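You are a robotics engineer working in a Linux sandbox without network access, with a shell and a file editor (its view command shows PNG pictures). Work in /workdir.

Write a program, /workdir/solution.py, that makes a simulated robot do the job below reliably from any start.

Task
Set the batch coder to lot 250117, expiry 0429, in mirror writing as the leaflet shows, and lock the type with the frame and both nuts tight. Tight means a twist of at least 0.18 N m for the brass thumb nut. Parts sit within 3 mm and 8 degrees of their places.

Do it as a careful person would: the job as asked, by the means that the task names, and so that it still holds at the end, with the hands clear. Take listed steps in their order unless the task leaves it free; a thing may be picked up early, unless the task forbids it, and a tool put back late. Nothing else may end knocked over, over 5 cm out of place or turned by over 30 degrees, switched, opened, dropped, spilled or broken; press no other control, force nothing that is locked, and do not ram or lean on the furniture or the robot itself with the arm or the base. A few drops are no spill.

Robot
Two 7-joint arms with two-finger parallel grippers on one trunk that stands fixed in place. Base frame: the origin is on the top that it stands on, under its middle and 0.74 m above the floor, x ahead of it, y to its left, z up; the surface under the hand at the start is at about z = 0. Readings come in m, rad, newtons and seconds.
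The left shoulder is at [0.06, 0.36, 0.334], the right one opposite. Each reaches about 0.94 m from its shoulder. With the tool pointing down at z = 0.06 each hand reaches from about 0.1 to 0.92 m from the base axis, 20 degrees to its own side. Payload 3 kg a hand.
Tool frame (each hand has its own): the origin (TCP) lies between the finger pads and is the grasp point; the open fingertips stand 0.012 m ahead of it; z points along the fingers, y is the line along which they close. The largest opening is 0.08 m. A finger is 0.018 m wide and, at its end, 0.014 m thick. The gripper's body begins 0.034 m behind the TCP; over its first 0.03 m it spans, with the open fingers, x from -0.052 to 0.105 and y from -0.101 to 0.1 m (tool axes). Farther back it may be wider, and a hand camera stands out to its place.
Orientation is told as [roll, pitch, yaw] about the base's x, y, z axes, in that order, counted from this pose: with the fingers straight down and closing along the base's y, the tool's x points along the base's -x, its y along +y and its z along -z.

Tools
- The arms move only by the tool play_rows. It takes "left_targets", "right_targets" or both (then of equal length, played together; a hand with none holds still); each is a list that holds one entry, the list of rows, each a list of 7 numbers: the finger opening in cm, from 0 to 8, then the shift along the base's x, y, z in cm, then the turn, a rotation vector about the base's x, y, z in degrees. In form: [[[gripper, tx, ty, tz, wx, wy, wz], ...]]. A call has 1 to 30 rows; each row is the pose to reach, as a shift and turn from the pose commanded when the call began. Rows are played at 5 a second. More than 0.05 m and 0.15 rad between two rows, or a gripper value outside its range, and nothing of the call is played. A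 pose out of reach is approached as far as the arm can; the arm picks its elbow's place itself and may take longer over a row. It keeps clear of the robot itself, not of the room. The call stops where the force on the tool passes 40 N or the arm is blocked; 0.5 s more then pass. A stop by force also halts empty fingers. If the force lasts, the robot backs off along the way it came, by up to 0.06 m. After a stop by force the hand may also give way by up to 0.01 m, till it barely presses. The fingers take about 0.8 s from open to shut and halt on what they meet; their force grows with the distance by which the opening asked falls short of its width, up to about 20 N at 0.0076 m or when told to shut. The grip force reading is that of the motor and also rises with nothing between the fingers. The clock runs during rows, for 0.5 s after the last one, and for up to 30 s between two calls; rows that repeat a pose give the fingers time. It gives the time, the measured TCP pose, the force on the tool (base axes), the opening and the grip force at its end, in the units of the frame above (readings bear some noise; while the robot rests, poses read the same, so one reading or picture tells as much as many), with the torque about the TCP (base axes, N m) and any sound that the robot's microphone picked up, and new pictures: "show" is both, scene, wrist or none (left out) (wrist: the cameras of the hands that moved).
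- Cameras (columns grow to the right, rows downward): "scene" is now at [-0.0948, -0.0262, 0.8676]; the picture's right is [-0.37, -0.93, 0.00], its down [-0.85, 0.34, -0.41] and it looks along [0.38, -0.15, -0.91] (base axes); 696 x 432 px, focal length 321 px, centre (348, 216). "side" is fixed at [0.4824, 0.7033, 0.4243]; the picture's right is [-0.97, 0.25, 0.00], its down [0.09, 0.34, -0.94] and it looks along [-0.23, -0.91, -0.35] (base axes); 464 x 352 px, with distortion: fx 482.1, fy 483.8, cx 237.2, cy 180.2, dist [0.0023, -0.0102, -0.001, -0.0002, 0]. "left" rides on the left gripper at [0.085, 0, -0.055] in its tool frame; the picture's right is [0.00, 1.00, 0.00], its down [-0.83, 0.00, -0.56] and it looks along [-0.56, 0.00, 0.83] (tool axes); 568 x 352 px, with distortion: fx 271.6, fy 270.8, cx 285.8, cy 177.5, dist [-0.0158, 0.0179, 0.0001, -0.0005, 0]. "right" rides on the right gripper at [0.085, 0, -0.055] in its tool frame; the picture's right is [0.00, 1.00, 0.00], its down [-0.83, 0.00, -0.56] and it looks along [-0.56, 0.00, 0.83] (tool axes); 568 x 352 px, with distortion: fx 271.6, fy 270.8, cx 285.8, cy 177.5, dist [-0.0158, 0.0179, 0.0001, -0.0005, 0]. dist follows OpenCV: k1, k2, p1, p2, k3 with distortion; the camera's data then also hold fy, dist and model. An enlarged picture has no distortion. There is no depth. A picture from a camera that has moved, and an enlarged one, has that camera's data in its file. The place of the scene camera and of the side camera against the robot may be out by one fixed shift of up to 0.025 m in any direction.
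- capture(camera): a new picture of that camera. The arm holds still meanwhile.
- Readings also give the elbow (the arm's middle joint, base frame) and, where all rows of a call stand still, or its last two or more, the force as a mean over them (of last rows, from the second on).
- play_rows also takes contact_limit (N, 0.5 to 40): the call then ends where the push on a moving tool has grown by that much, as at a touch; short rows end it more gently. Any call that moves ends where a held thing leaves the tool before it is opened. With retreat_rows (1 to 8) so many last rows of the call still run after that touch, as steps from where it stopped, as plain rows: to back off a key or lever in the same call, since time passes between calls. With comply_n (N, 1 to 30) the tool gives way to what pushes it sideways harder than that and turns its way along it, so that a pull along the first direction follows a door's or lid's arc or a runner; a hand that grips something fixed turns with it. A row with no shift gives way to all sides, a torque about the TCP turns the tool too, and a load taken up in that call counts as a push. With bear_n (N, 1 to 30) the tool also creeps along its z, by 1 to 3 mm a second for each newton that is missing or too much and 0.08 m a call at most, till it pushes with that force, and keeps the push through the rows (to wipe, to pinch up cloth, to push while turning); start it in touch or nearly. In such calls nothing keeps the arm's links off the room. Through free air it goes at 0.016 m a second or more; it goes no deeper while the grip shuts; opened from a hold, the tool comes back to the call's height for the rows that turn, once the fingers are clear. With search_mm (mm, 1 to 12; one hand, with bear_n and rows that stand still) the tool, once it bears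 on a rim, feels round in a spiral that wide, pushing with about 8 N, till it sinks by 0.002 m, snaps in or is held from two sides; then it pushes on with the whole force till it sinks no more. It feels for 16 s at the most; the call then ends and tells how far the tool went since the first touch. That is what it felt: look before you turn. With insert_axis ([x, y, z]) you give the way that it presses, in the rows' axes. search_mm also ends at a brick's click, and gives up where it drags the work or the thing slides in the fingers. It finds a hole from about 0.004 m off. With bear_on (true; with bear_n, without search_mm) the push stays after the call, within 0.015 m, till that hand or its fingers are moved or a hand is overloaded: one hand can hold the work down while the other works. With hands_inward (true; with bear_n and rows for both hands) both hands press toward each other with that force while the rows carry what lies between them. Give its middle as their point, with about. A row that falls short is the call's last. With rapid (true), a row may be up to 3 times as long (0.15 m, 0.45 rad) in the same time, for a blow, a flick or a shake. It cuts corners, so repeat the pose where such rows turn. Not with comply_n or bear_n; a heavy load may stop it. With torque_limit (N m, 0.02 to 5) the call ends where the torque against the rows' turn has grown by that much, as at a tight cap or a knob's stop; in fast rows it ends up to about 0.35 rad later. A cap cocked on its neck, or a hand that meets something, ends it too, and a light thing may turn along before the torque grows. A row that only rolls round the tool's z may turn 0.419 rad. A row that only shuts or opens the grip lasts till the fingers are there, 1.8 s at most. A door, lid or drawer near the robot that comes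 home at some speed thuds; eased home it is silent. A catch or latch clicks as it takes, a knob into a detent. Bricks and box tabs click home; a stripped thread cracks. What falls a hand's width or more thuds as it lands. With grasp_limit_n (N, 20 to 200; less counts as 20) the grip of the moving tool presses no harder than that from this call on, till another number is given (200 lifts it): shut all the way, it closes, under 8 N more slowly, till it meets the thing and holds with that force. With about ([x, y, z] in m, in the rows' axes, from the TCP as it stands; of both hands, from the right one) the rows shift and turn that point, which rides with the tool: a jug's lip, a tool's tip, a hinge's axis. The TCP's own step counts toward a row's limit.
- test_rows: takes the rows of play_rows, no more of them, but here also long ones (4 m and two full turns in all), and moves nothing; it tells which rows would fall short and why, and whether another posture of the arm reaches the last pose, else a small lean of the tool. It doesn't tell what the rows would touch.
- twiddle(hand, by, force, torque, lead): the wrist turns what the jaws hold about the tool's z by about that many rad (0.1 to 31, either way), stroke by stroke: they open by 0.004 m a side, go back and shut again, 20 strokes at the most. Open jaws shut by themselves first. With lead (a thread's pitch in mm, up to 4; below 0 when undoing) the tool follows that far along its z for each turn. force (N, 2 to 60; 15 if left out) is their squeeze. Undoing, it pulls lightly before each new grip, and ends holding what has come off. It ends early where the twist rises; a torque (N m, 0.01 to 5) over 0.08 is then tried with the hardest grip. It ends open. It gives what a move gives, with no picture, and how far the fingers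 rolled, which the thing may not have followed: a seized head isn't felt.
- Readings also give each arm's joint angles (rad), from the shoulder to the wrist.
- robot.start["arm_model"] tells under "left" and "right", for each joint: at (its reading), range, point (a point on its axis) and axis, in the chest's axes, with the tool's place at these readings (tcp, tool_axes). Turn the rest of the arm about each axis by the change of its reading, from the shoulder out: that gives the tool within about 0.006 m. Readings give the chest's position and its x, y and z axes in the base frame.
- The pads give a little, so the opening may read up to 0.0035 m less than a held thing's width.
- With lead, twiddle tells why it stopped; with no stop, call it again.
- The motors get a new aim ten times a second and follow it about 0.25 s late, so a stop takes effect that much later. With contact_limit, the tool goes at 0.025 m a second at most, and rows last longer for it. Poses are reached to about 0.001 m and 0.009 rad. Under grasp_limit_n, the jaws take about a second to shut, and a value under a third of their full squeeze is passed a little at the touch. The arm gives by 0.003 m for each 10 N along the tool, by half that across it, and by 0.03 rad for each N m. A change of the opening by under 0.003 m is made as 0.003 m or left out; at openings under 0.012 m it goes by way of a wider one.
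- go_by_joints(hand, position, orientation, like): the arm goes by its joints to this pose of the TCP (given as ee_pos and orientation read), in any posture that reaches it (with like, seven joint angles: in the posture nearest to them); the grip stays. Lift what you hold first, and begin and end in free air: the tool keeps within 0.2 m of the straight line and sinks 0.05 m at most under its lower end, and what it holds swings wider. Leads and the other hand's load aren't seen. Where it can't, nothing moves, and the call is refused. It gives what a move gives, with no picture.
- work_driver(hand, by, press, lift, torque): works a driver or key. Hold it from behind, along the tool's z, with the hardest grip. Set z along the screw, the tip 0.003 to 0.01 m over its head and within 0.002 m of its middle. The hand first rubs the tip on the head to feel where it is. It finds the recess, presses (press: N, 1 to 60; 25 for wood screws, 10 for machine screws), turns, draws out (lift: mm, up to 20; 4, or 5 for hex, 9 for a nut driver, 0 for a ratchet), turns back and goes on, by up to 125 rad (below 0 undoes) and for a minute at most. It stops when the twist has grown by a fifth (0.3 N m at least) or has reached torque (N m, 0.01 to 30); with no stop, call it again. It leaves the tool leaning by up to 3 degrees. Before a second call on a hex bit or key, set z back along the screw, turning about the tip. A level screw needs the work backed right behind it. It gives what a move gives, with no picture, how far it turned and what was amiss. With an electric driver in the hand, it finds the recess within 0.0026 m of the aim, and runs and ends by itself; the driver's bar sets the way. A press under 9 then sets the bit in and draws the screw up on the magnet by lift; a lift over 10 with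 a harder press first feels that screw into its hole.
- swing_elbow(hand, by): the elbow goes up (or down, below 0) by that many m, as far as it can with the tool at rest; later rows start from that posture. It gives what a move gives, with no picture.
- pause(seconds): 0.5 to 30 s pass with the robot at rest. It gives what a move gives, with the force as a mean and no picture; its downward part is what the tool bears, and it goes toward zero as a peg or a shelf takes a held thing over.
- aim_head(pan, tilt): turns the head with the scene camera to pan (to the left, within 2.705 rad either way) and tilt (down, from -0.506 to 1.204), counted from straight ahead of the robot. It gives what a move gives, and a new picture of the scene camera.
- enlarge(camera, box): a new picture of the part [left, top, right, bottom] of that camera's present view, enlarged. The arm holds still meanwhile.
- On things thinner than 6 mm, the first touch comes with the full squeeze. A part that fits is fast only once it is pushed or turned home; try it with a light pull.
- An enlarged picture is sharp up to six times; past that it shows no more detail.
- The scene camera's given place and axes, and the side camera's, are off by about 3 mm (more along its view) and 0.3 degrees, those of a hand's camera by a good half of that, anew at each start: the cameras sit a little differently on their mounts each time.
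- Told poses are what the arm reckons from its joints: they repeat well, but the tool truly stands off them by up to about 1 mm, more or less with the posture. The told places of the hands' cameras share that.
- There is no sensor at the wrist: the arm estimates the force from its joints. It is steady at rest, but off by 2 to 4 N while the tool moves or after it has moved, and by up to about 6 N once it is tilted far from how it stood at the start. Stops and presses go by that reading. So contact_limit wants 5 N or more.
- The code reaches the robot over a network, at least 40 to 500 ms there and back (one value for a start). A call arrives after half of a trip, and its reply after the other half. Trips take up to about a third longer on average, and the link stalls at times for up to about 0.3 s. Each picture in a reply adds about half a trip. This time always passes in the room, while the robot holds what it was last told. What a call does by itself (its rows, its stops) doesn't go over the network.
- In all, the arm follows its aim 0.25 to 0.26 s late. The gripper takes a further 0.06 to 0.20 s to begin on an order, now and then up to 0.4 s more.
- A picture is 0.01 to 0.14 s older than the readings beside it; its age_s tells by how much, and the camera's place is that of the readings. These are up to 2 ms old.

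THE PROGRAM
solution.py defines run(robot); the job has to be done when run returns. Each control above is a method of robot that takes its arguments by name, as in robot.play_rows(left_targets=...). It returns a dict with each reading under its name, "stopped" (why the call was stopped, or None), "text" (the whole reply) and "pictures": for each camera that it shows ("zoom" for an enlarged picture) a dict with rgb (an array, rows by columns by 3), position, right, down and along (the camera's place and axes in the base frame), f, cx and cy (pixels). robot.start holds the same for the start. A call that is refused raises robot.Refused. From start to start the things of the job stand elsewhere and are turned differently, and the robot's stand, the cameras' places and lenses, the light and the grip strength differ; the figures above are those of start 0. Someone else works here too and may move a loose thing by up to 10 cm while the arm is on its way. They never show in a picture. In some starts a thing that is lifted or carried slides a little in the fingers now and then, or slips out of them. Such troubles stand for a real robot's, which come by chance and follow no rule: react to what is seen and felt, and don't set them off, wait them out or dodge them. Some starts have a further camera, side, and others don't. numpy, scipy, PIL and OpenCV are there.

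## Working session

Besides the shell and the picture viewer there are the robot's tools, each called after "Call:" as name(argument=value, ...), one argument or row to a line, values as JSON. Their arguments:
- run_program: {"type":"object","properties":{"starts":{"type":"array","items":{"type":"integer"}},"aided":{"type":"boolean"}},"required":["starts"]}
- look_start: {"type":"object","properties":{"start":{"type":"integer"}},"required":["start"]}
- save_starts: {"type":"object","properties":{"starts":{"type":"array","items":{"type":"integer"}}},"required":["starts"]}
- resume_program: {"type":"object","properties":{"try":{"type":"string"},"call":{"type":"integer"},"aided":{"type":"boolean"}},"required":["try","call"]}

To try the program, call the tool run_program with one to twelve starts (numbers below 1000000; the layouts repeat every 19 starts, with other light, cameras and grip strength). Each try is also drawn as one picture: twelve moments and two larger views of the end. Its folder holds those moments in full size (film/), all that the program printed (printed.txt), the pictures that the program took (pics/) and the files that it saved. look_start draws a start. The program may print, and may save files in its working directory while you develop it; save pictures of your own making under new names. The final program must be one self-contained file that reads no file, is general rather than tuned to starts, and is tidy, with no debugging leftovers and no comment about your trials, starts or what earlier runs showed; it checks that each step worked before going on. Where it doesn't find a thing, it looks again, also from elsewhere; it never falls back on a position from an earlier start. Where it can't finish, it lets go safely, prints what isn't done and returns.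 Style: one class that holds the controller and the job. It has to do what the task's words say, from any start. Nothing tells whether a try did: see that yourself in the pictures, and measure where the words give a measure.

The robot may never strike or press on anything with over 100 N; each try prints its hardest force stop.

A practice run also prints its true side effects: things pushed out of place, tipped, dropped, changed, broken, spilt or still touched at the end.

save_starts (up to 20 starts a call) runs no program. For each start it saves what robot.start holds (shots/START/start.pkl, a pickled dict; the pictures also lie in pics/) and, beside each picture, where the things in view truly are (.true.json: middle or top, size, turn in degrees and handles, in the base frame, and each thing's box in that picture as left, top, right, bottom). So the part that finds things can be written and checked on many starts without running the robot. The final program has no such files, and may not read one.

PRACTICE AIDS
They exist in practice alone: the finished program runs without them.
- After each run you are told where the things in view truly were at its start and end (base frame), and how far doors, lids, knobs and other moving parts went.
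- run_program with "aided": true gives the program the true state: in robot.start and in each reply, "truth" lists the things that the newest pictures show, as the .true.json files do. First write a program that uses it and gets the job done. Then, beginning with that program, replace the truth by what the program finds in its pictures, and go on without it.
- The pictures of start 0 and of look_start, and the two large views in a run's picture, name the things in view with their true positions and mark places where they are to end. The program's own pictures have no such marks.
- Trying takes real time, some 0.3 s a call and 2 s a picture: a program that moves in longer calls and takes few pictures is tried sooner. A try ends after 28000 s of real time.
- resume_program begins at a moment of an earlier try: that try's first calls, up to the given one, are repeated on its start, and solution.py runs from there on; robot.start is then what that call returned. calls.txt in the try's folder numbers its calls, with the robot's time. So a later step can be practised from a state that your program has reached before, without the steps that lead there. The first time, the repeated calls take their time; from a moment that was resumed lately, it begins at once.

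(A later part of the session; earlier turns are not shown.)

```bash
cd /workdir && ls && wc -l src/*.py && cat src/a_geometry.py && cat src/e_plan.py
```

```text
__pycache__
build.py
dev.py
dev_tail.py
devlib.py
geo.py
lay.py
mont.py
pics
runs
shots
showlog.py
solution.py
src
st.sh
start0
state.pkl
sv.py
v
x1.py
x2.py
  156 src/a_geometry.py
  140 src/b_shapes.py
   98 src/c_fit.py
  227 src/d_find.py
  265 src/e_plan.py
  657 src/f_job.py
 1543 total
"""Sets the batch coder to lot 250117, expiry 0429, and locks the type with the frame and both nuts.

Lengths are in mm and angles in degrees, except where the robot is spoken to. A pose is a 4 x 4 matrix.
"""
import itertools
from types import SimpleNamespace as Record

import cv2
import numpy as np
from scipy.optimize import least_squares
from scipy.spatial.transform import Rotation

LOT, EXPIRY = "250117", "0429"
TIGHT = 0.18  # N m

# ---------------------------------------------------------------- poses and boxes

X, Y, Z = np.eye(3)
FINGERS_DOWN = np.diag([-1.0, 1.0, -1.0, 1.0])


def at(x=0.0, y=0.0, z=0.0):
    pose = np.eye(4)
    pose[:3, 3] = x, y, z
    return pose


def turn(axis, degrees=1.0):
    pose = np.eye(4)
    pose[:3, :3] = cv2.Rodrigues(np.radians(np.multiply(axis, degrees), dtype=float))[0]
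    return pose


def pose_of(metres, axes):
    """The pose with an origin and three axes as the robot tells them."""
    pose = at(*np.multiply(metres, 1000))
    pose[:3, :3] = Rotation.from_matrix(np.transpose(axes)).as_matrix()
    return pose


def inverse(pose):
    return np.linalg.inv(pose)


def place(pose):
    return pose[:3, 3]


def carry(pose, points):
    return np.asarray(points, float) @ pose[:3, :3].T + pose[:3, 3]


def turn_between(a, b):
    """The rotation vector, in the base's axes, that takes pose a to pose b."""
    return Rotation.from_matrix(b[:3, :3] @ a[:3, :3].T).as_rotvec(degrees=True)


def six(pose):
    """A pose as its shift and its rotation vector."""
    return np.r_[place(pose), turn_between(np.eye(4), pose)]


def from_six(numbers):
    return at(*numbers[:3]) @ turn(numbers[3:6])


def heading(vector):
    return np.degrees(np.arctan2(vector[1], vector[0]))


def wrap(degrees):
    return (degrees + 180.0) % 360.0 - 180.0


def lean(pose):
    """The angle between a pose's z and the vertical."""
    return np.degrees(np.arccos(np.clip(pose[2, 2], -1, 1)))


def level(pose, height):
    return at(*place(pose)[:2], height) @ turn(Z, heading(pose[:3, 0]))


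def raised(pose, height):
    """A pose lifted to a height, unless it is higher."""
    return at(z=max(0, height - pose[2, 3])) @ pose


def length(vectors):
    return np.linalg.norm(vectors, axis=-1)


def unit(vectors):
    return vectors / (length(vectors)[..., None] + 1e-12)


def hand_pose(point, yaw=0.0, pitch=0.0):
    """Fingers down; the camera looks toward the heading yaw, and pitch raises it."""
    return at(*point) @ turn(Z, yaw) @ turn(Y, pitch) @ FINGERS_DOWN


def box(xs, ys, zs, pose=np.eye(4)):
    """A box is its middle's pose and its half sides."""
    spans = np.array([xs, ys, zs], float)
    return pose @ at(*spans.mean(1)), np.abs(spans[:, 1] - spans[:, 0]) / 2


def posed(pose, boxes, grow=0.0):
    return [(pose @ middle, half + grow) for middle, half in boxes]


def corners(solid):
    middle, half = solid
    return carry(middle, np.array(list(itertools.product((-1, 1), repeat=3))) * half)


def top_of(solid):
    middle, half = solid
    return middle[2, 3] + np.abs(middle[2, :3]) @ half


def distance(points, solid):
    middle, half = solid
    return length(np.maximum(np.abs(carry(inverse(middle), points)) - half, 0))


def hidden(eye, points, boxes, reach=1.0):
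    """Which lines from the eye to the points (reach times as long) pass through one of the boxes."""
    result = np.zeros(len(points), bool)
    for middle, half in boxes:
        origin = (eye - place(middle)) @ middle[:3, :3]
        way = (points - eye) @ middle[:3, :3] + 1e-9
        near, far = (-half - origin) / way, (half - origin) / way
        enter, leave = np.minimum(near, far).max(1), np.maximum(near, far).min(1)
        result |= (enter < leave) & (enter < reach) & (leave > 0)
    return result


def clearance(first, second):
    """The least gap between two lists of boxes, by their separating axes; below 0 where they overlap."""
    if not first or not second:
        return np.inf
    (pose_a, half_a), (pose_b, half_b) = (map(np.array, zip(*boxes)) for boxes in (first, second))
    offset = pose_b[None, :, :3, 3] - pose_a[:, None, :3, 3]
    rough = length(offset) - length(half_a)[:, None] - length(half_b)[None]
    i, j = np.nonzero(rough < 30)
    if not len(i):
        return rough.min()
    axes_a, axes_b = pose_a[i, :3, :3].swapaxes(1, 2), pose_b[j, :3, :3].swapaxes(1, 2)
    crossed = unit(np.cross(axes_a[:, :, None], axes_b[:, None]).reshape(-1, 9, 3))
    axes = np.concatenate([axes_a, axes_b, crossed], 1)
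    gaps = np.abs(np.einsum("nkc,nc->nk", axes, offset[i, j]))
    for sides, half in ((axes_a, half_a[i]), (axes_b, half_b[j])):
        gaps -= np.einsum("nks,ns->nk", np.abs(np.einsum("nkc,nsc->nks", axes, sides)), half)
    gaps[length(axes) < 0.99] = -np.inf
    return min(gaps.max(1).min(), 30.0)


# ---------------------------------------------------------------- the arms

SIDES = {"left": 1, "right": -1}
CAMERA_PLACE = 85.0, 0.0, -55.0  # on the hand
TABLE = box((-900, 900), (-900, 900), (-50, 0))
TRUNK = [box((-80, 50), (-45, 45), (0, 900))] + [box((-100, 133), (y - 76, y + 76), (0, 400)) for y in (-360, 360)]
LOW_WAY, HIGH_WAY = 92.0, 145.0  # the least heights for going across by rows and by the joints


def bounds(middle, half):
    """What the arms keep clear of: the trunk, and walls that may stand to either side of the work."""
    return TRUNK + [box((-900, 900), middle + side * np.array([half, half + 200]), (0, 900)) for side in (-1, 1)]


def told_pose(readings, hand):
    axes = Rotation.from_euler("xyz", readings[f"{hand}_orientation"]).as_matrix().T
    return pose_of(readings[f"{hand}_ee_pos"], axes) @ FINGERS_DOWN


def arm_of(start, hand):
    model, chest = start["arm_model"][hand], pose_of(start["chest position"], start["chest axes"])
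    camera = lens_of(start["pictures"][hand])
    camera.mount, camera.error, camera.tint = inverse(told_pose(start, hand)) @ camera.pose, np.eye(4), 0.0
    camera.mount[:3, 3] = CAMERA_PLACE
    bias = place(camera.pose @ inverse(camera.mount)) - place(told_pose(start, hand))
    return Record(hand=hand, side=SIDES[hand], rest=np.array(model["at"]), span=np.add(model["range"], [0.09, -0.09]),
                  points=carry(chest, np.multiply(model["point"], 1000)), axes=unit(model["axis"] @ chest[:3, :3].T),
                  tool=chest @ pose_of(model["tcp"], model["tool_axes"]), camera=camera, bias=bias,
                  bounds=bounds(0, 495), barred=[])


def links(arm, joints):
    """The hand's pose at these joint angles, and a point on and the direction of each joint's axis."""
    pose, points, axes = np.eye(4), [], []
    for point, axis, angle in zip(arm.points, arm.axes, np.degrees(joints - arm.rest)):
        points.append(carry(pose, point))
        axes.append(pose[:3, :3] @ axis)
        pose = pose @ turned_about(point, turn(axis, angle), np.eye(4))
    return pose @ arm.tool, np.array(points), np.array(axes)


def reach(arm, joints, pose, free=np.ones(7)):
    """The joint angles that give a pose with the least change of those that are free; None if none are found."""
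    for _ in range(16):
        now, points, axes = links(arm, joints)
        miss = np.r_[(place(pose) - place(now)) / 1000, np.radians(turn_between(now, pose))]
        if length(miss) < 0.001:
            return joints
        rates = np.vstack([np.cross(axes, place(now) - points).T / 1000, axes.T]) * free
        change = rates.T @ np.linalg.solve(rates @ rates.T + 1e-5 * np.eye(6), miss)
        joints = joints + change / max(1, 2 * np.abs(change).max())
    return None


def is_sound(arm, joints):
    """Whether a posture keeps the joints off their ends and the links within bounds."""
    if joints is None or (joints < arm.span[:, 0]).any() or (joints > arm.span[:, 1]).any():
        return False
    _, (_, _, upper, elbow, wrist, _, flange), axes = links(arm, joints)
    spots = [upper, flange, (elbow + wrist) / 2, elbow + 55 * axes[3], elbow - 55 * axes[3],
             wrist + 72 * arm.side * axes[5], wrist - 20 * arm.side * axes[5]]
    return all(distance(spots, solid).min() > 58 for solid in arm.bounds)


def posture(arm, pose):
    """Sound joint angles for a pose and the air above it, with the elbow as upright as may be; else None."""
    if any(length(place(pose) - place(other)) < 25 and length(turn_between(pose, other)) < 15 for other in arm.barred):
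        return None
    for swivel in (0, 0.4, -0.4, 0.8, -0.8):
        guess = np.r_[np.radians(-arm.side * azimuth(arm, pose)) - swivel, 0, swivel, 2.2, 0, 1.1,
                      np.radians(twist(arm, pose))]
        joints = reach(arm, guess, pose, free=np.arange(7) != 2)
        if is_sound(arm, joints) and is_sound(arm, reach(arm, joints, raised(pose, HIGH_WAY))):
            return joints
    return None


def can_reach(arm, *poses):
    return all(posture(arm, pose) is not None for pose in poses)


def stays_sound(arm, joints, poses):
    """Whether rows through the poses leave the arm in sound postures, and little swivelled at the end."""
    for pose in poses:
        joints = reach(arm, joints, pose)
        if not is_sound(arm, joints):
            return False
    return abs(joints[2]) < 0.6


def azimuth(arm, pose):
    return heading(carry(pose, -200 * Z) - arm.points[0])


def yaw_of(pose):
    return heading(pose[:3, 1]) - 90


def twist(arm, pose):
    """About how far the last joint is turned when the hand has this pose."""
    return (arm.side * (yaw_of(pose) - azimuth(arm, pose)) + 225) % 360 - 225


def effort(arm, pose):
    """A cost for turning the wrist nearly to its end, for working close to the shoulder, and for reaching over."""
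    turned, out = twist(arm, pose), length((carry(pose, -200 * Z) - arm.points[0])[:2])
    return max(0, turned - 100, -188 - turned) / 4 + max(0, 380 - out) / 30 + max(0, -arm.side * pose[1, 3]) / 150


# ---------------------------------------------------------------- ways and grasps

PAD = 6.0  # how far the middle of the pads stands ahead of the tool's origin
LOWEST_PITCH = -33  # any lower, and the camera meets the board


def steps(start, end, swing=0.0, stride=45.0):
    """Poses from one to another, a row apart, that turn by swing about the vertical on the way."""
    shift, tilt = place(end) - place(start), turn_between(turn(Z, swing) @ start, end)
    count = int(max(length(shift) / stride, (abs(swing) + length(tilt)) / 8)) + 1
    return [at(*share * shift) @ turned_about(
        place(start), turn(Z, swing * (share - 1)) @ turn(tilt, share) @ turn(Z, swing), start)
        for share in np.arange(1, count + 1) / count]


def least_room(poses, solids, obstacles):
    return min(clearance(posed(pose, solids), obstacles) for pose in poses)


def way_by_rows(arm, joints, start, end, solids, obstacles):
    """Up, across and down again, with room for the solids that ride with the hand; None if that cannot be."""
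    swing = wrap(azimuth(arm, end) - azimuth(arm, start)) + arm.side * (twist(arm, end) - twist(arm, start))
    for height in (LOW_WAY, HIGH_WAY):
        first, last = raised(start, height), raised(end, height)
        across = steps(first, last, swing)
        way = steps(start, first) + across + steps(last, end)
        needed = min(10, least_room([first, last], solids, obstacles) - 1)
        if least_room(across, solids, obstacles) > max(needed, 0) and stays_sound(arm, joints, way):
            return way
    return None


def way_by_joints(arm, joints, start, end, solids, obstacles):
    """The poses over start and end between which to go by the joints, and the posture to arrive in."""
    goal, ways = posture(arm, end), []
    for height in (HIGH_WAY, 200, 270, 350) if goal is not None else ():
        first, last = raised(start, height), raised(end, height)
        before, after = reach(arm, joints, first), reach(arm, goal, last)
        if before is not None and is_sound(arm, after):
            swept = [links(arm, between)[0] for between in np.linspace(before, after, 26)[1:-1]]
            ways.append((least_room(swept, solids, obstacles), first, last, after))
            if ways[-1][0] > 20:
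                break
    enough = 0.6 * max([0] + [way[0] for way in ways])
    return next((way[1:] for way in ways if way[0] > enough), None)


def as_rows(start, poses, openings):
    rows, last = [], np.zeros(3)
    for pose, opening in zip(poses, np.broadcast_to(openings, len(poses)).tolist()):
        way = turn_between(start, pose)
        last = way if length(way - last) < 180 else way - 360 * unit(way)
        rows.append([opening / 10, *((place(pose) - place(start)) / 10).tolist(), *last.tolist()])
    return rows


def has_room(pose, opening, ground, obstacles, margin):
    """Whether a hand can stand there; only its fingers may come near the ground."""
    standing = [solid for solid in obstacles if top_of(solid) > ground + 1]
    return (clearance(posed(pose, fingers(opening)), standing) > margin
            and clearance(posed(pose, PALM), obstacles) > margin + 3)


def turned_about(point, rotation, pose):
    return at(*point) @ rotation @ at(*-point) @ pose


def swung(pose, point, old, new):
    """A pose turned about a point by the least angle that takes one direction to another."""
    return turned_about(point, turn(unit(np.cross(old, new)), np.degrees(np.arccos(min(old @ new, 1)))), pose)


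def settled(pose):
    """A pose with its most upright axis set truly upright."""
    up = pose[:3, np.abs(pose[2, :3]).argmax()]
    return swung(pose, place(pose), up * np.sign(up[2]), Z)


def upright_pitch(held):
    """The pitch of the hand at which a thing that it holds so stands upright."""
    return np.degrees(np.arctan2(held[0, 2], -held[2, 2]))


def holds(thing):
    """The ways to hold a thing: the axis to close along, the point between the pads, the width there, a cost."""
    if thing.part is NUT:
        return [(carry(turn(Z, yaw), Y), height * Z, 2 * NUT_RADIUS, cost)
                for yaw in range(0, 180, 15) for height, cost in ((-1, 0), (1, 1.5))]
    if thing.part is FRAME:
        return [(Y, [x, 0, 0.5], FRAME_WIDE, abs(x) / 10) for x in (0, -15, 15, -28, 28)]
    if thing.stance in ("upright", "on its head"):
        height, long = (23, BODY_LONG) if thing.stance == "upright" else (4, FOOT_LONG)
        return [(X, height * Z, TYPE_WIDE, 0), (Y, height * Z, long, 0)]
    axis, other = (Y, X) if thing.stance == "on its wide side" else (X, Y)
    neck, foot = (BODY_LONG, FOOT_LONG) if axis is Y else (TYPE_WIDE, TYPE_WIDE)
    options = [(axis, 19.5 * Z, neck, 0)] + [(axis, height * Z, foot, 3.5 - height / 8) for height in (13, 10, 6, 1)]
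    options += [(Z, 0.5 * TYPE_HIGH * Z + aside * axis, TYPE_HIGH, 0.5 + abs(aside) / 3) for aside in (0, -6, 6)]
    upward = other * np.sign(thing.pose[2, :3] @ other)
    return options + [(axis, point + 5.5 * upward, width, cost + 3) for axis, point, width, cost in options]


def use_of(thing, axis, point, pitch, held):
    """Whether a hand that holds a thing so can fit it, can tilt it toward upright, or can only move it."""
    if thing.part is not TYPE or thing.stance == "upright":
        return "fit" if pitch == 0 and axis is not X else "move"
    by_its_top = point[2] > 15 and abs(upright_pitch(held)) < 65 or thing.stance == "on its head"
    return "tilt" if pitch > 30 and by_its_top else "move"


def grasps(thing):
    """The poses in which a hand may take a thing. Fingers that close askew on a type turn it straight."""
    pose = settled(thing.pose) if np.abs(thing.pose[2, :3]).max() > 0.998 else thing.pose
    pitches = {"frame": (0,), "nut": (0, -20, 20), "upright": (0, -20, 20, 40)}.get(thing.stance, (46, 40, 20, 0, -20))
    outline = np.vstack([corners(solid) for solid in posed(thing.pose, thing.part.boxes)])
    for (axis, spot, width, cost), flip, pitch in itertools.product(holds(thing), (0, 180), pitches):
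        point, across = carry(thing.pose, spot), pose[:3, :3] @ axis
        tool = hand_pose(point, heading(across) - 90 + flip, pitch) @ at(z=-PAD)
        tips = min(corners(solid)[:, 2].min() for solid in posed(tool, fingers(0)[:2]))
        tool = at(z=max(0, thing.ground + 1.3 - tips)) @ tool
        held = inverse(tool) @ swung(pose, point, across, unit(across * [1, 1, 0]))
        use = use_of(thing, axis, spot, pitch, held)
        for skew in (0, -11, 11, -22, 22) if thing.part is TYPE else (0,):
            askew = turned_about(point, turn(Z, skew), tool)
            span = 2 * np.abs((outline - point) @ askew[:3, 1]).max()
            for gap, margin, risk in ((6, 3, 0), (2.5, 1, 2), (2.5, -1, 9)):
                yield Record(use=use, pose=askew, held=held, width=width, span=span, opening=span + 2 * gap,
                             margin=margin, cost=cost + risk + abs(skew) / 8 + abs(pitch - 46 * (use == "tilt")) / 15)


def ranked_grasps(thing, goals, obstacles, arms, limit=np.inf):
    """The grasps that have room and are in reach, the best first, and those of the first arm before their equals.

    goals are the poses in which the thing may be fitted; limit is the most that a grasp may cost.
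    """
    options = []
    for grasp, (rank, arm) in itertools.product((g for g in grasps(thing) if g.cost < limit), enumerate(arms)):
        cost, use = grasp.cost + effort(arm, grasp.pose) + 0.6 * rank, grasp.use
        if use == "fit":
            extra, goal = min(((effort(arm, goal @ inverse(grasp.held)), goal) for goal in goals), key=lambda o: o[0])
            options.append(Record(**{**vars(grasp), "arm": arm, "cost": cost + extra, "goal": goal}))
        use = "move" if use == "fit" else use
        detour = 0 if use == "tilt" else 5.5 if thing.part is TYPE else 15
        options.append(Record(**{**vars(grasp), "arm": arm, "cost": cost + detour, "use": use}))
    for grasp in sorted((grasp for grasp in options if grasp.cost < limit), key=lambda grasp: grasp.cost):
        onward = [grasp.goal @ inverse(grasp.held)] if grasp.use == "fit" else []
        if (has_room(grasp.pose, grasp.opening, thing.ground, obstacles, grasp.margin)
                and can_reach(grasp.arm, grasp.pose, *onward)):
            yield grasp


def first_of(options, trouble):
    for option in options:
        return option
    raise RuntimeError(trouble)
```

```bash
cd /workdir && sed -n 1,420p src/f_job.py
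```

```text
# ---------------------------------------------------------------- the controller and the job

SURVEY = [(430, 170, 280, 25), (360, 250, 270, 35)]  # x, y to the hand's own side, z, pitch
FURTHER_SURVEY = [(330, 60, 230, 30), (500, 100, 240, 30), (470, 350, 260, 30), (380, 360, 250, 40)]
FRAME_SEAT, NUT_SEAT = 6.0, 17.0  # the heights of their tops over the holder, once they are home
HOLDER_TOP = BOARD_HIGH + HOLDER_HIGH
TOP_CORNERS = corners(BLOCK) * [1, 1, 0]
NUT_OPENING = 33.0
TRIES = 6


class BatchCoder:
    """One arm works at a time, and the other waits aside. A step that goes wrong raises RuntimeError."""

    def __init__(self, robot):
        self.robot, self.readings = robot, robot.start
        self.arm, self.other = (arm_of(robot.start, hand) for hand in SIDES)
        self.aim, self.opening, self.held = self.pose(), 80.0, None
        self.board = self.leaflet = self.holder = self.frame = None
        self.things, self.fitted = [], []
        self.chance = np.random.default_rng(0)

    def run(self):
        todo = [("finding the holder and the frame", self.find_bench)]
        todo += [(f"type {k + 1}, a {pocket.figure}", self.set_type, pocket) for k, pocket in enumerate(POCKETS)]
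        todo += [("the frame", self.set_frame)]
        todo += [(f"nut {k + 1}", self.set_nut, np.array([x, 0, 0])) for k, x in enumerate((-STUD_X, STUD_X))]
        while todo and self.attempt(*todo[0]):
            todo.pop(0)
        self.attempt("clearing the hands", self.clear_hands)
        print("Not done: " + "; ".join(step[0] for step in todo) if todo else "The coder is set and locked.")

    def attempt(self, name, step, *arguments):
        for count in range(TRIES):
            try:
                if count:
                    self.recover()
                step(*arguments)
                return True
            except (RuntimeError, self.robot.Refused) as trouble:
                print(f"Trouble with {name}: {trouble}")
        return False

    def recover(self):
        """Lay down what is held, and see anew where everything is."""
        self.let_go()
        if self.frame:
            self.look_over([self.look() for _ in self.stops(SURVEY)])

    def let_go(self):
        if self.held:
            self.move(raised(self.aim, LOW_WAY))
            self.put_down()
        else:
            self.grip(max(self.opening, min(80, self.width() + 4)))
            self.move(raised(self.aim, LOW_WAY))

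    def clear_hands(self):
        self.let_go()
        self.park()

    # ------------------------------------------------------------ moving

    def pose(self):
        """Where the hand is. Its readings are all off by one shift against the places told of its camera."""
        return at(*self.arm.bias) @ told_pose(self.readings, self.arm.hand)

    def width(self):
        return 1000 * self.readings[f"{self.arm.hand}_width"]

    def note(self, readings, aim):
        """Take in the end of a move toward an aim. Gives why it was stopped, or None."""
        self.readings = readings
        stopped = readings["stopped"] or ("the arm fell short" if "out of reach" in readings["text"] else None)
        self.aim = self.pose() if stopped or aim is None else aim
        if self.held and self.width() < self.held.width - 3:
            self.held = None
            raise RuntimeError("it slipped out of the fingers")
        return stopped

    def play(self, poses, openings=None, **options):
        """Play rows through the poses. Gives why they were stopped, or None."""
        for first in range(0, len(poses), 30):
            some = poses[first:first + 30]
            targets = {f"{self.arm.hand}_targets": [as_rows(self.aim, some, openings or self.opening)]}
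            stopped = self.note(self.robot.play_rows(**targets, **options), None if "bear_n" in options else some[-1])
            if stopped:
                return stopped
        return None

    def follow(self, poses):
        """Go through free air. The readings scatter about the pose commanded, so they only mend its reckoning."""
        stopped = self.play(poses)
        miss = six(inverse(self.aim) @ self.pose())
        if stopped or length(miss[:3]) > 6 or length(miss[3:]) > 4:
            self.aim = self.pose()
            raise RuntimeError(stopped or "the arm strayed")
        self.aim = self.aim @ from_six(0.3 * miss)

    def move(self, pose):
        self.follow(steps(self.aim, pose))

    def feel(self, pose, limit=9):
        """Move slowly till something is touched. Gives how far from the pose the hand ends."""
        self.play(steps(self.aim, pose, stride=5), contact_limit=limit)
        return length(place(pose) - place(self.pose()))

    def grip(self, opening):
        self.opening = opening
        self.play([self.aim], grasp_limit_n=50)

    def travel(self, pose):
        """Go over everything to a pose: low and by rows where that leaves the arm in good postures."""
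        solids = PALM + fingers(self.opening or self.width())
        if self.held:
            solids += posed(self.held.pose, self.held.thing.part.boxes)
        task = (self.arm, np.array(self.readings[f"{self.arm.hand}_joint angles"]), self.aim, pose, solids,
                self.obstacles())
        if (way := way_by_rows(*task)) and self.rows_reach(way):
            return self.follow(way)
        if way := way_by_joints(*task):
            first, last, joints = way
            self.move(first)
            if self.hop(last, joints) and self.rows_reach(steps(last, pose)):
                return self.move(pose)
        self.arm.barred.append(pose)
        raise RuntimeError("no way is free")

    def rows_reach(self, poses):
        rows = as_rows(self.aim, poses[::-(len(poses) // 25 + 1)][::-1], self.opening)
        try:
            return "fall short" not in self.robot.test_rows(**{f"{self.arm.hand}_targets": [rows]})["text"]
        except self.robot.Refused:
            return False

    def hop(self, pose, joints):
        """Go by the joints. Gives whether the hand got there."""
        position = (place(pose) - self.arm.bias) / 1000
        orientation = Rotation.from_matrix((pose @ FINGERS_DOWN)[:3, :3]).as_euler("xyz")
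        try:
            readings = self.robot.go_by_joints(hand=self.arm.hand, position=position.tolist(),
                                               orientation=orientation.tolist(), like=joints.tolist())
        except self.robot.Refused:
            return False
        return not self.note(readings, pose)

    def park(self):
        self.travel(hand_pose((450, 310 * self.arm.side, 510)))

    def use(self, arm):
        """Let an arm take over."""
        if arm is not self.arm:
            self.park()
            self.arm, self.other = arm, self.arm
            self.aim, self.opening = self.pose(), min(80.0, self.width())

    # ------------------------------------------------------------ what stands where

    def fitted_boxes(self, *parts):
        return [solid for part, pose in self.fitted if part in parts for solid in posed(self.holder @ pose, part.boxes)]

    def holder_boxes(self):
        return posed(self.holder, [BLOCK, *STUDS]) + self.fitted_boxes(TYPE, FRAME, NUT)

    def loose_boxes(self, grow=0.0, but=None):
        return [solid for thing in self.things if thing is not but for solid in posed(thing.pose, thing.part.boxes, grow)]

    def frame_boxes(self):
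        """The frame while it lies loose."""
        return [] if self.frame.pose is None else posed(self.frame.pose, FRAME.boxes)

    def obstacles(self, but=None):
        if not self.frame:
            return self.arm.bounds + [box((0, 900), (-900, 900), (0, 100)), box((520, 900), (-900, 900), (0, 170))]
        return ([TABLE, *self.arm.bounds] + posed(self.board, [BOARD, *RAILS, *TRAYS.boxes]) + self.holder_boxes()
                + posed(self.leaflet, LEAFLET.boxes, 1.5) + self.loose_boxes(but=but)
                + (self.frame_boxes() if but is not self.frame else []))

    def supports(self):
        solids = posed(self.holder, [BLOCK]) + self.fitted_boxes(FRAME) + self.frame_boxes()
        return sorted(solids + posed(self.board, [BOARD]) + [TABLE], key=top_of, reverse=True)

    def warm_fixtures(self):
        """What has the colour of the loose things without being one."""
        return (posed(self.board, TRAYS.boxes, 2) + posed(self.leaflet, LEAFLET.boxes, 1)
                + posed(self.holder, STUDS, 2) + posed(np.eye(4), self.fitted_boxes(TYPE, NUT), 2))

    # ------------------------------------------------------------ looking

    def look(self, points=None):
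        """A picture from the working hand: all that its camera sees, or enlarged round some points."""
        camera = self.arm.camera
        centre = half = camera.size / 2
        if points is not None:
            camera.pose = self.pose() @ camera.mount @ camera.error
            pixels = project(camera, points)
            half = half * np.clip((np.ptp(pixels, axis=0) / camera.size).max(), 1 / 6, 1)
            centre = np.clip((pixels.min(0) + pixels.max(0)) / 2, half, camera.size - half)
        window = np.rint(np.r_[centre - half, centre + half]).astype(int).tolist()
        picture = self.robot.enlarge(camera=self.arm.hand, box=window)["pictures"]["zoom"]
        view = lens_of(picture)
        view.hand_pose, view.told, view.pose = view.pose @ inverse(camera.mount), view.pose, view.pose @ camera.error
        view.smooth = cv2.GaussianBlur(np.float32(picture["rgb"]), (0, 0), 0.7)
        view.blockers, view.tint = posed(view.hand_pose, fingers(self.width()), 1.0), camera.tint
        self.arm.bias += 0.15 * (place(view.hand_pose) - place(self.pose()))
        return view

    def stops(self, stops):
        """Take each hand in turn to the stops on its side, the working hand first."""
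        for arm in (self.arm, self.other):
            self.use(arm)
            self.opening = 80.0
            for x, y, z, pitch in stops:
                pose = hand_pose((x, y * arm.side, z), pitch=pitch)
                if can_reach(arm, pose):
                    self.travel(pose)
                    yield arm

    def find_bench(self):
        self.holder, self.frame, views = None, None, []
        self.use(self.other)
        for arm in self.stops(SURVEY):
            views.append((arm.camera, self.look()))
            arm.camera.tint = np.median(chroma(views[-1][1]))
        self.locate_holder([view for _, view in views])
        for arm in (self.arm, self.other):
            self.calibrate(arm)
        for camera, view in views:
            view.pose = view.told @ camera.error
        self.look_over([view for _, view in views])

    def look_over(self, views):
        """Find the large parts in some wide views, and then go and look for the small ones."""
        board, share = locate(views, TRAYS, at(320, 0, BOARD_HIGH + RIM_HIGH), range(-8, 9), (120, 200),
                              [5, 5, 0.01, 0.01, 0.01, 2])
        if share < 0.3:
            raise RuntimeError("the board is not found")
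        self.board, self.leaflet = board, locate_leaflet(views, board)
        self.arm.bounds = self.other.bounds = bounds(board[1, 3], 590)
        self.locate_holder(views)
        if not self.fitted_boxes(FRAME):
            self.locate_frame(views)
        self.survey(SURVEY)

    def locate_holder(self, views):
        part, spread = holder_with(self.fitted), [5, 5, 1, 0.5, 0.5, 3]
        yaws, flips, pose, share = range(0, 180, 3), (0, 180), None, 0
        if self.holder is not None:
            yaws, flips = heading(self.holder[:3, 0]) + np.arange(-60, 61, 3), (0,)
            pose, share = fit(views, part, self.holder, spread, (9, 6, 4, 3, 2, 1.5))
        if share < 0.85:
            pose, share = max((pose, share), locate(views, part, at(320, 0, HOLDER_TOP), yaws, (200, 300), spread, flips),
                              key=lambda item: item[1])
        if share < 0.3:
            raise RuntimeError("the holder is not found")
        self.holder = level(pose, HOLDER_TOP)

    def locate_frame(self, views):
        """The frame lies on its rails; if it has fallen, it may lie at other heights, and aslant."""
        found = []
        for height in (21, 13, 30, 40, 54):
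            found.append(locate(views, FRAME, at(350, 0, height), range(0, 180, 3), (220, 350), [5, 5, 4, 4, 4, 3],
                                (0, 180), self.fitted_boxes(TYPE)))
            if found[-1][1] > 0.75:
                break
        pose, share = max(found, key=lambda item: item[1])
        if share < 0.4:
            raise RuntimeError("the frame is not found")
        ground = HOLDER_TOP if distance(carry(inverse(self.holder), place(pose)) * [1, 1, 0], BLOCK) < 1 else BOARD_HIGH
        self.frame = Record(part=FRAME, stance="frame", pose=pose, ground=ground, figure=None, looks=0)

    def calibrate(self, arm):
        """Find how a camera truly sits on its hand, from the holder as seen from three sides."""
        self.use(arm)
        sightings = []
        for yaw in (0, -90, -180):
            poses = (hand_pose(place(self.holder) + [x, 0, 100], arm.side * (yaw + off)) @ at(x=10)
                     for x in (0, 40) for off in (0, 20, -20))
            self.travel(first_of((pose for pose in poses if can_reach(arm, pose)), "the holder is out of reach"))
            view = self.look(carry(self.holder, TOP_CORNERS))
            pose, share = fit([view], holder_with([]), self.holder, [5, 5, 5, 2, 2, 2], (5, 4, 3, 2, 1, 0.6, 0.4))
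            if share < 0.4:
                raise RuntimeError("the holder is not where it was")
            sightings.append((view.told, inverse(view.pose) @ pose))

        def holder(numbers):
            return self.holder @ at(*numbers[6:8]) @ turn(Z, numbers[8])

        def misses(numbers):
            return np.concatenate([numbers[:6] / [2, 2, 2, 0.2, 0.2, 0.2]] + [
                six(inverse(holder(numbers)) @ told @ from_six(numbers) @ seen) / [0.3, 0.3, 0.3, 0.15, 0.15, 0.1]
                for told, seen in sightings])

        best = least_squares(misses, np.zeros(9))
        if np.abs(best.fun).max() > 12:
            raise RuntimeError("the views of the holder disagree")
        arm.camera.error, self.holder = from_six(best.x), holder(best.x)

    def survey(self, stops):
        for _ in self.stops(stops):
            self.scan()

    def scan(self):
        """Bring the list of loose things up to date with what the camera shows from where it stands."""
        view, tried = self.look(), []
        tall = self.holder_boxes() + self.frame_boxes()
        self.things = [thing for thing in self.things if not has_gone(view, thing, tall)]
        while len(tried) < 25:
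            spots = [spot for spot in warm_spots(view, self.warm_fixtures() + self.loose_boxes(4))
                     if unit(place(view.pose) - spot)[2] > 0.72 and in_picture(view, project(view, spot), 14)
                     and abs(spot[1]) < 570 and all(length(spot - other) > 8 for other in tried)]
            if not spots:
                break
            tried.append(spots[0])
            self.identify(spots[0])

    def identify(self, point):
        """Look closely at a place, and note what stands there in place of what was thought to."""
        self.things = [thing for thing in self.things if length((middle(thing.part, thing.pose) - point)[:2]) > 10]
        view = self.look(point + 24 * np.vstack([np.eye(3), -np.eye(3)]))
        thing = recognise(view, point, self.supports(), self.warm_fixtures() + self.loose_boxes(1))
        if thing:
            centre = middle(thing.part, thing.pose)
            self.things = [other for other in self.things if length(middle(other.part, other.pose) - centre) > 11]
            self.things.append(thing)
        return thing

    def find(self, part, figure=None):
        """The loose thing to go for: one that is known to be right, else a type that has not been read."""
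        for stops in ([], SURVEY, FURTHER_SURVEY):
            if stops:
                self.survey(stops)
            options = [thing for thing in self.things if thing.part is part and (
                thing.figure == figure or thing.figure is None and (thing.stance != "upright" or thing.looks < 2))]
            if options:
                return min(options, key=lambda thing: (thing.figure != figure, thing.stance != "upright", -thing.score))
        raise RuntimeError("none is to be seen")

    def stand_over(self, point, yaw, opening):
        """Take the empty hand to where its camera has a close view of a point."""
        self.opening = opening
        poses = (hand_pose(point + above * Z, yaw + off) @ at(x=behind)
                 for above, behind in ((70, 0), (110, 0), (110, 50), (150, 120))
                 for off in (0, 45, -45, 90, -90, 135, -135, 180))
        self.travel(first_of((pose for pose in poses if has_room(pose, opening, 0, self.obstacles(), 5)
                              and can_reach(self.arm, pose)), "there is no room to look at it"))

    def inspect(self, thing, grasp):
        """Look at a thing from close by. Gives what is there now, or None."""
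        self.use(grasp.arm)
        centre = middle(thing.part, thing.pose)
        yaw = heading(-thing.pose[:3, 2]) if "side" in thing.stance else yaw_of(grasp.pose)
        self.stand_over(centre, yaw, grasp.opening)
        if thing is self.frame:
            return self.inspect_frame()
        seen = self.identify(centre)
        self.scan()
        if seen and seen.stance == thing.stance:
            seen.looks = thing.looks + 1
            seen.figure = seen.figure or (thing.figure if "side" in seen.stance else None)
        return seen

    def inspect_frame(self):
        pose, share = fit([self.look()], FRAME, self.frame.pose, [4, 4, 2, 2, 2, 2], (5, 3, 2, 1, 0.6),
                          self.holder_boxes() + self.loose_boxes(1))
        if share < 0.5:
            raise RuntimeError("the frame is not where it was")
        self.frame.pose = pose
        self.scan()
        return self.frame

    def look_at_work(self, points):
        """Measure where the holder stands, and how the held thing sits in the fingers."""
        part = self.held.thing.part
        own = [corners(solid) for solid in posed(self.pose() @ self.held.pose, part.boxes, 4)]
        view = self.look(np.vstack([carry(self.holder, points), *own]))
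        pose, share = refit_held(view, part, view.hand_pose @ self.held.pose, self.fitted_boxes(TYPE))
        if share < 0.3:
            raise RuntimeError("it does not show in the fingers as it should")
        self.held.pose = inverse(view.hand_pose) @ pose
        pose, share = fit([view], holder_with(self.fitted), self.holder, [2, 2, 0.5, 0.2, 0.2, 0.7],
                          (3, 2, 1.2, 0.7, 0.5), posed(pose, part.boxes, 1.5))
        if share < 0.3:
            raise RuntimeError("the holder is not where it was")
        self.holder = level(pose, pose[2, 3])

    # ------------------------------------------------------------ picking up and putting down

    def choose_grasp(self, thing, goals):
        for grasp in ranked_grasps(thing, goals, self.obstacles(but=thing), (self.arm, self.other)):
            return grasp
        self.arm.barred, self.other.barred = [], []
        raise RuntimeError("there is no room to take hold of it")

    def take(self, part, figure, seats):
        """Pick up a thing so that it can be fitted, after standing it up or moving it if need be.

        seats are the poses on the holder that it may have. Gives the one to go for.
        """
        for _ in range(16):
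            goals = [self.holder @ seat for seat in seats]
            thing = self.frame if part is FRAME else self.find(part, figure)
            seen = self.inspect(thing, self.choose_grasp(thing, goals))
            if not seen or seen.part is not part or length(middle(part, seen.pose) - middle(part, thing.pose)) > 25:
                continue
            if seen.figure != figure and (seen.figure or seen.stance == "upright"):
                continue
            grasp = self.choose_grasp(seen, goals)
            if grasp.arm is not self.arm or not self.pick(seen, grasp):
                continue
            if grasp.use == "fit" and self.width() < grasp.width + 0.8:
                return inverse(self.holder) @ grasp.goal
            self.put_down(goals, grasp.use == "tilt")
        raise RuntimeError("it could not be brought into a good hold")

    def pick(self, thing, grasp):
        """Take hold of a thing and lift it. Gives whether that worked; a grasp that failed is not tried again."""
        self.opening = grasp.opening
```

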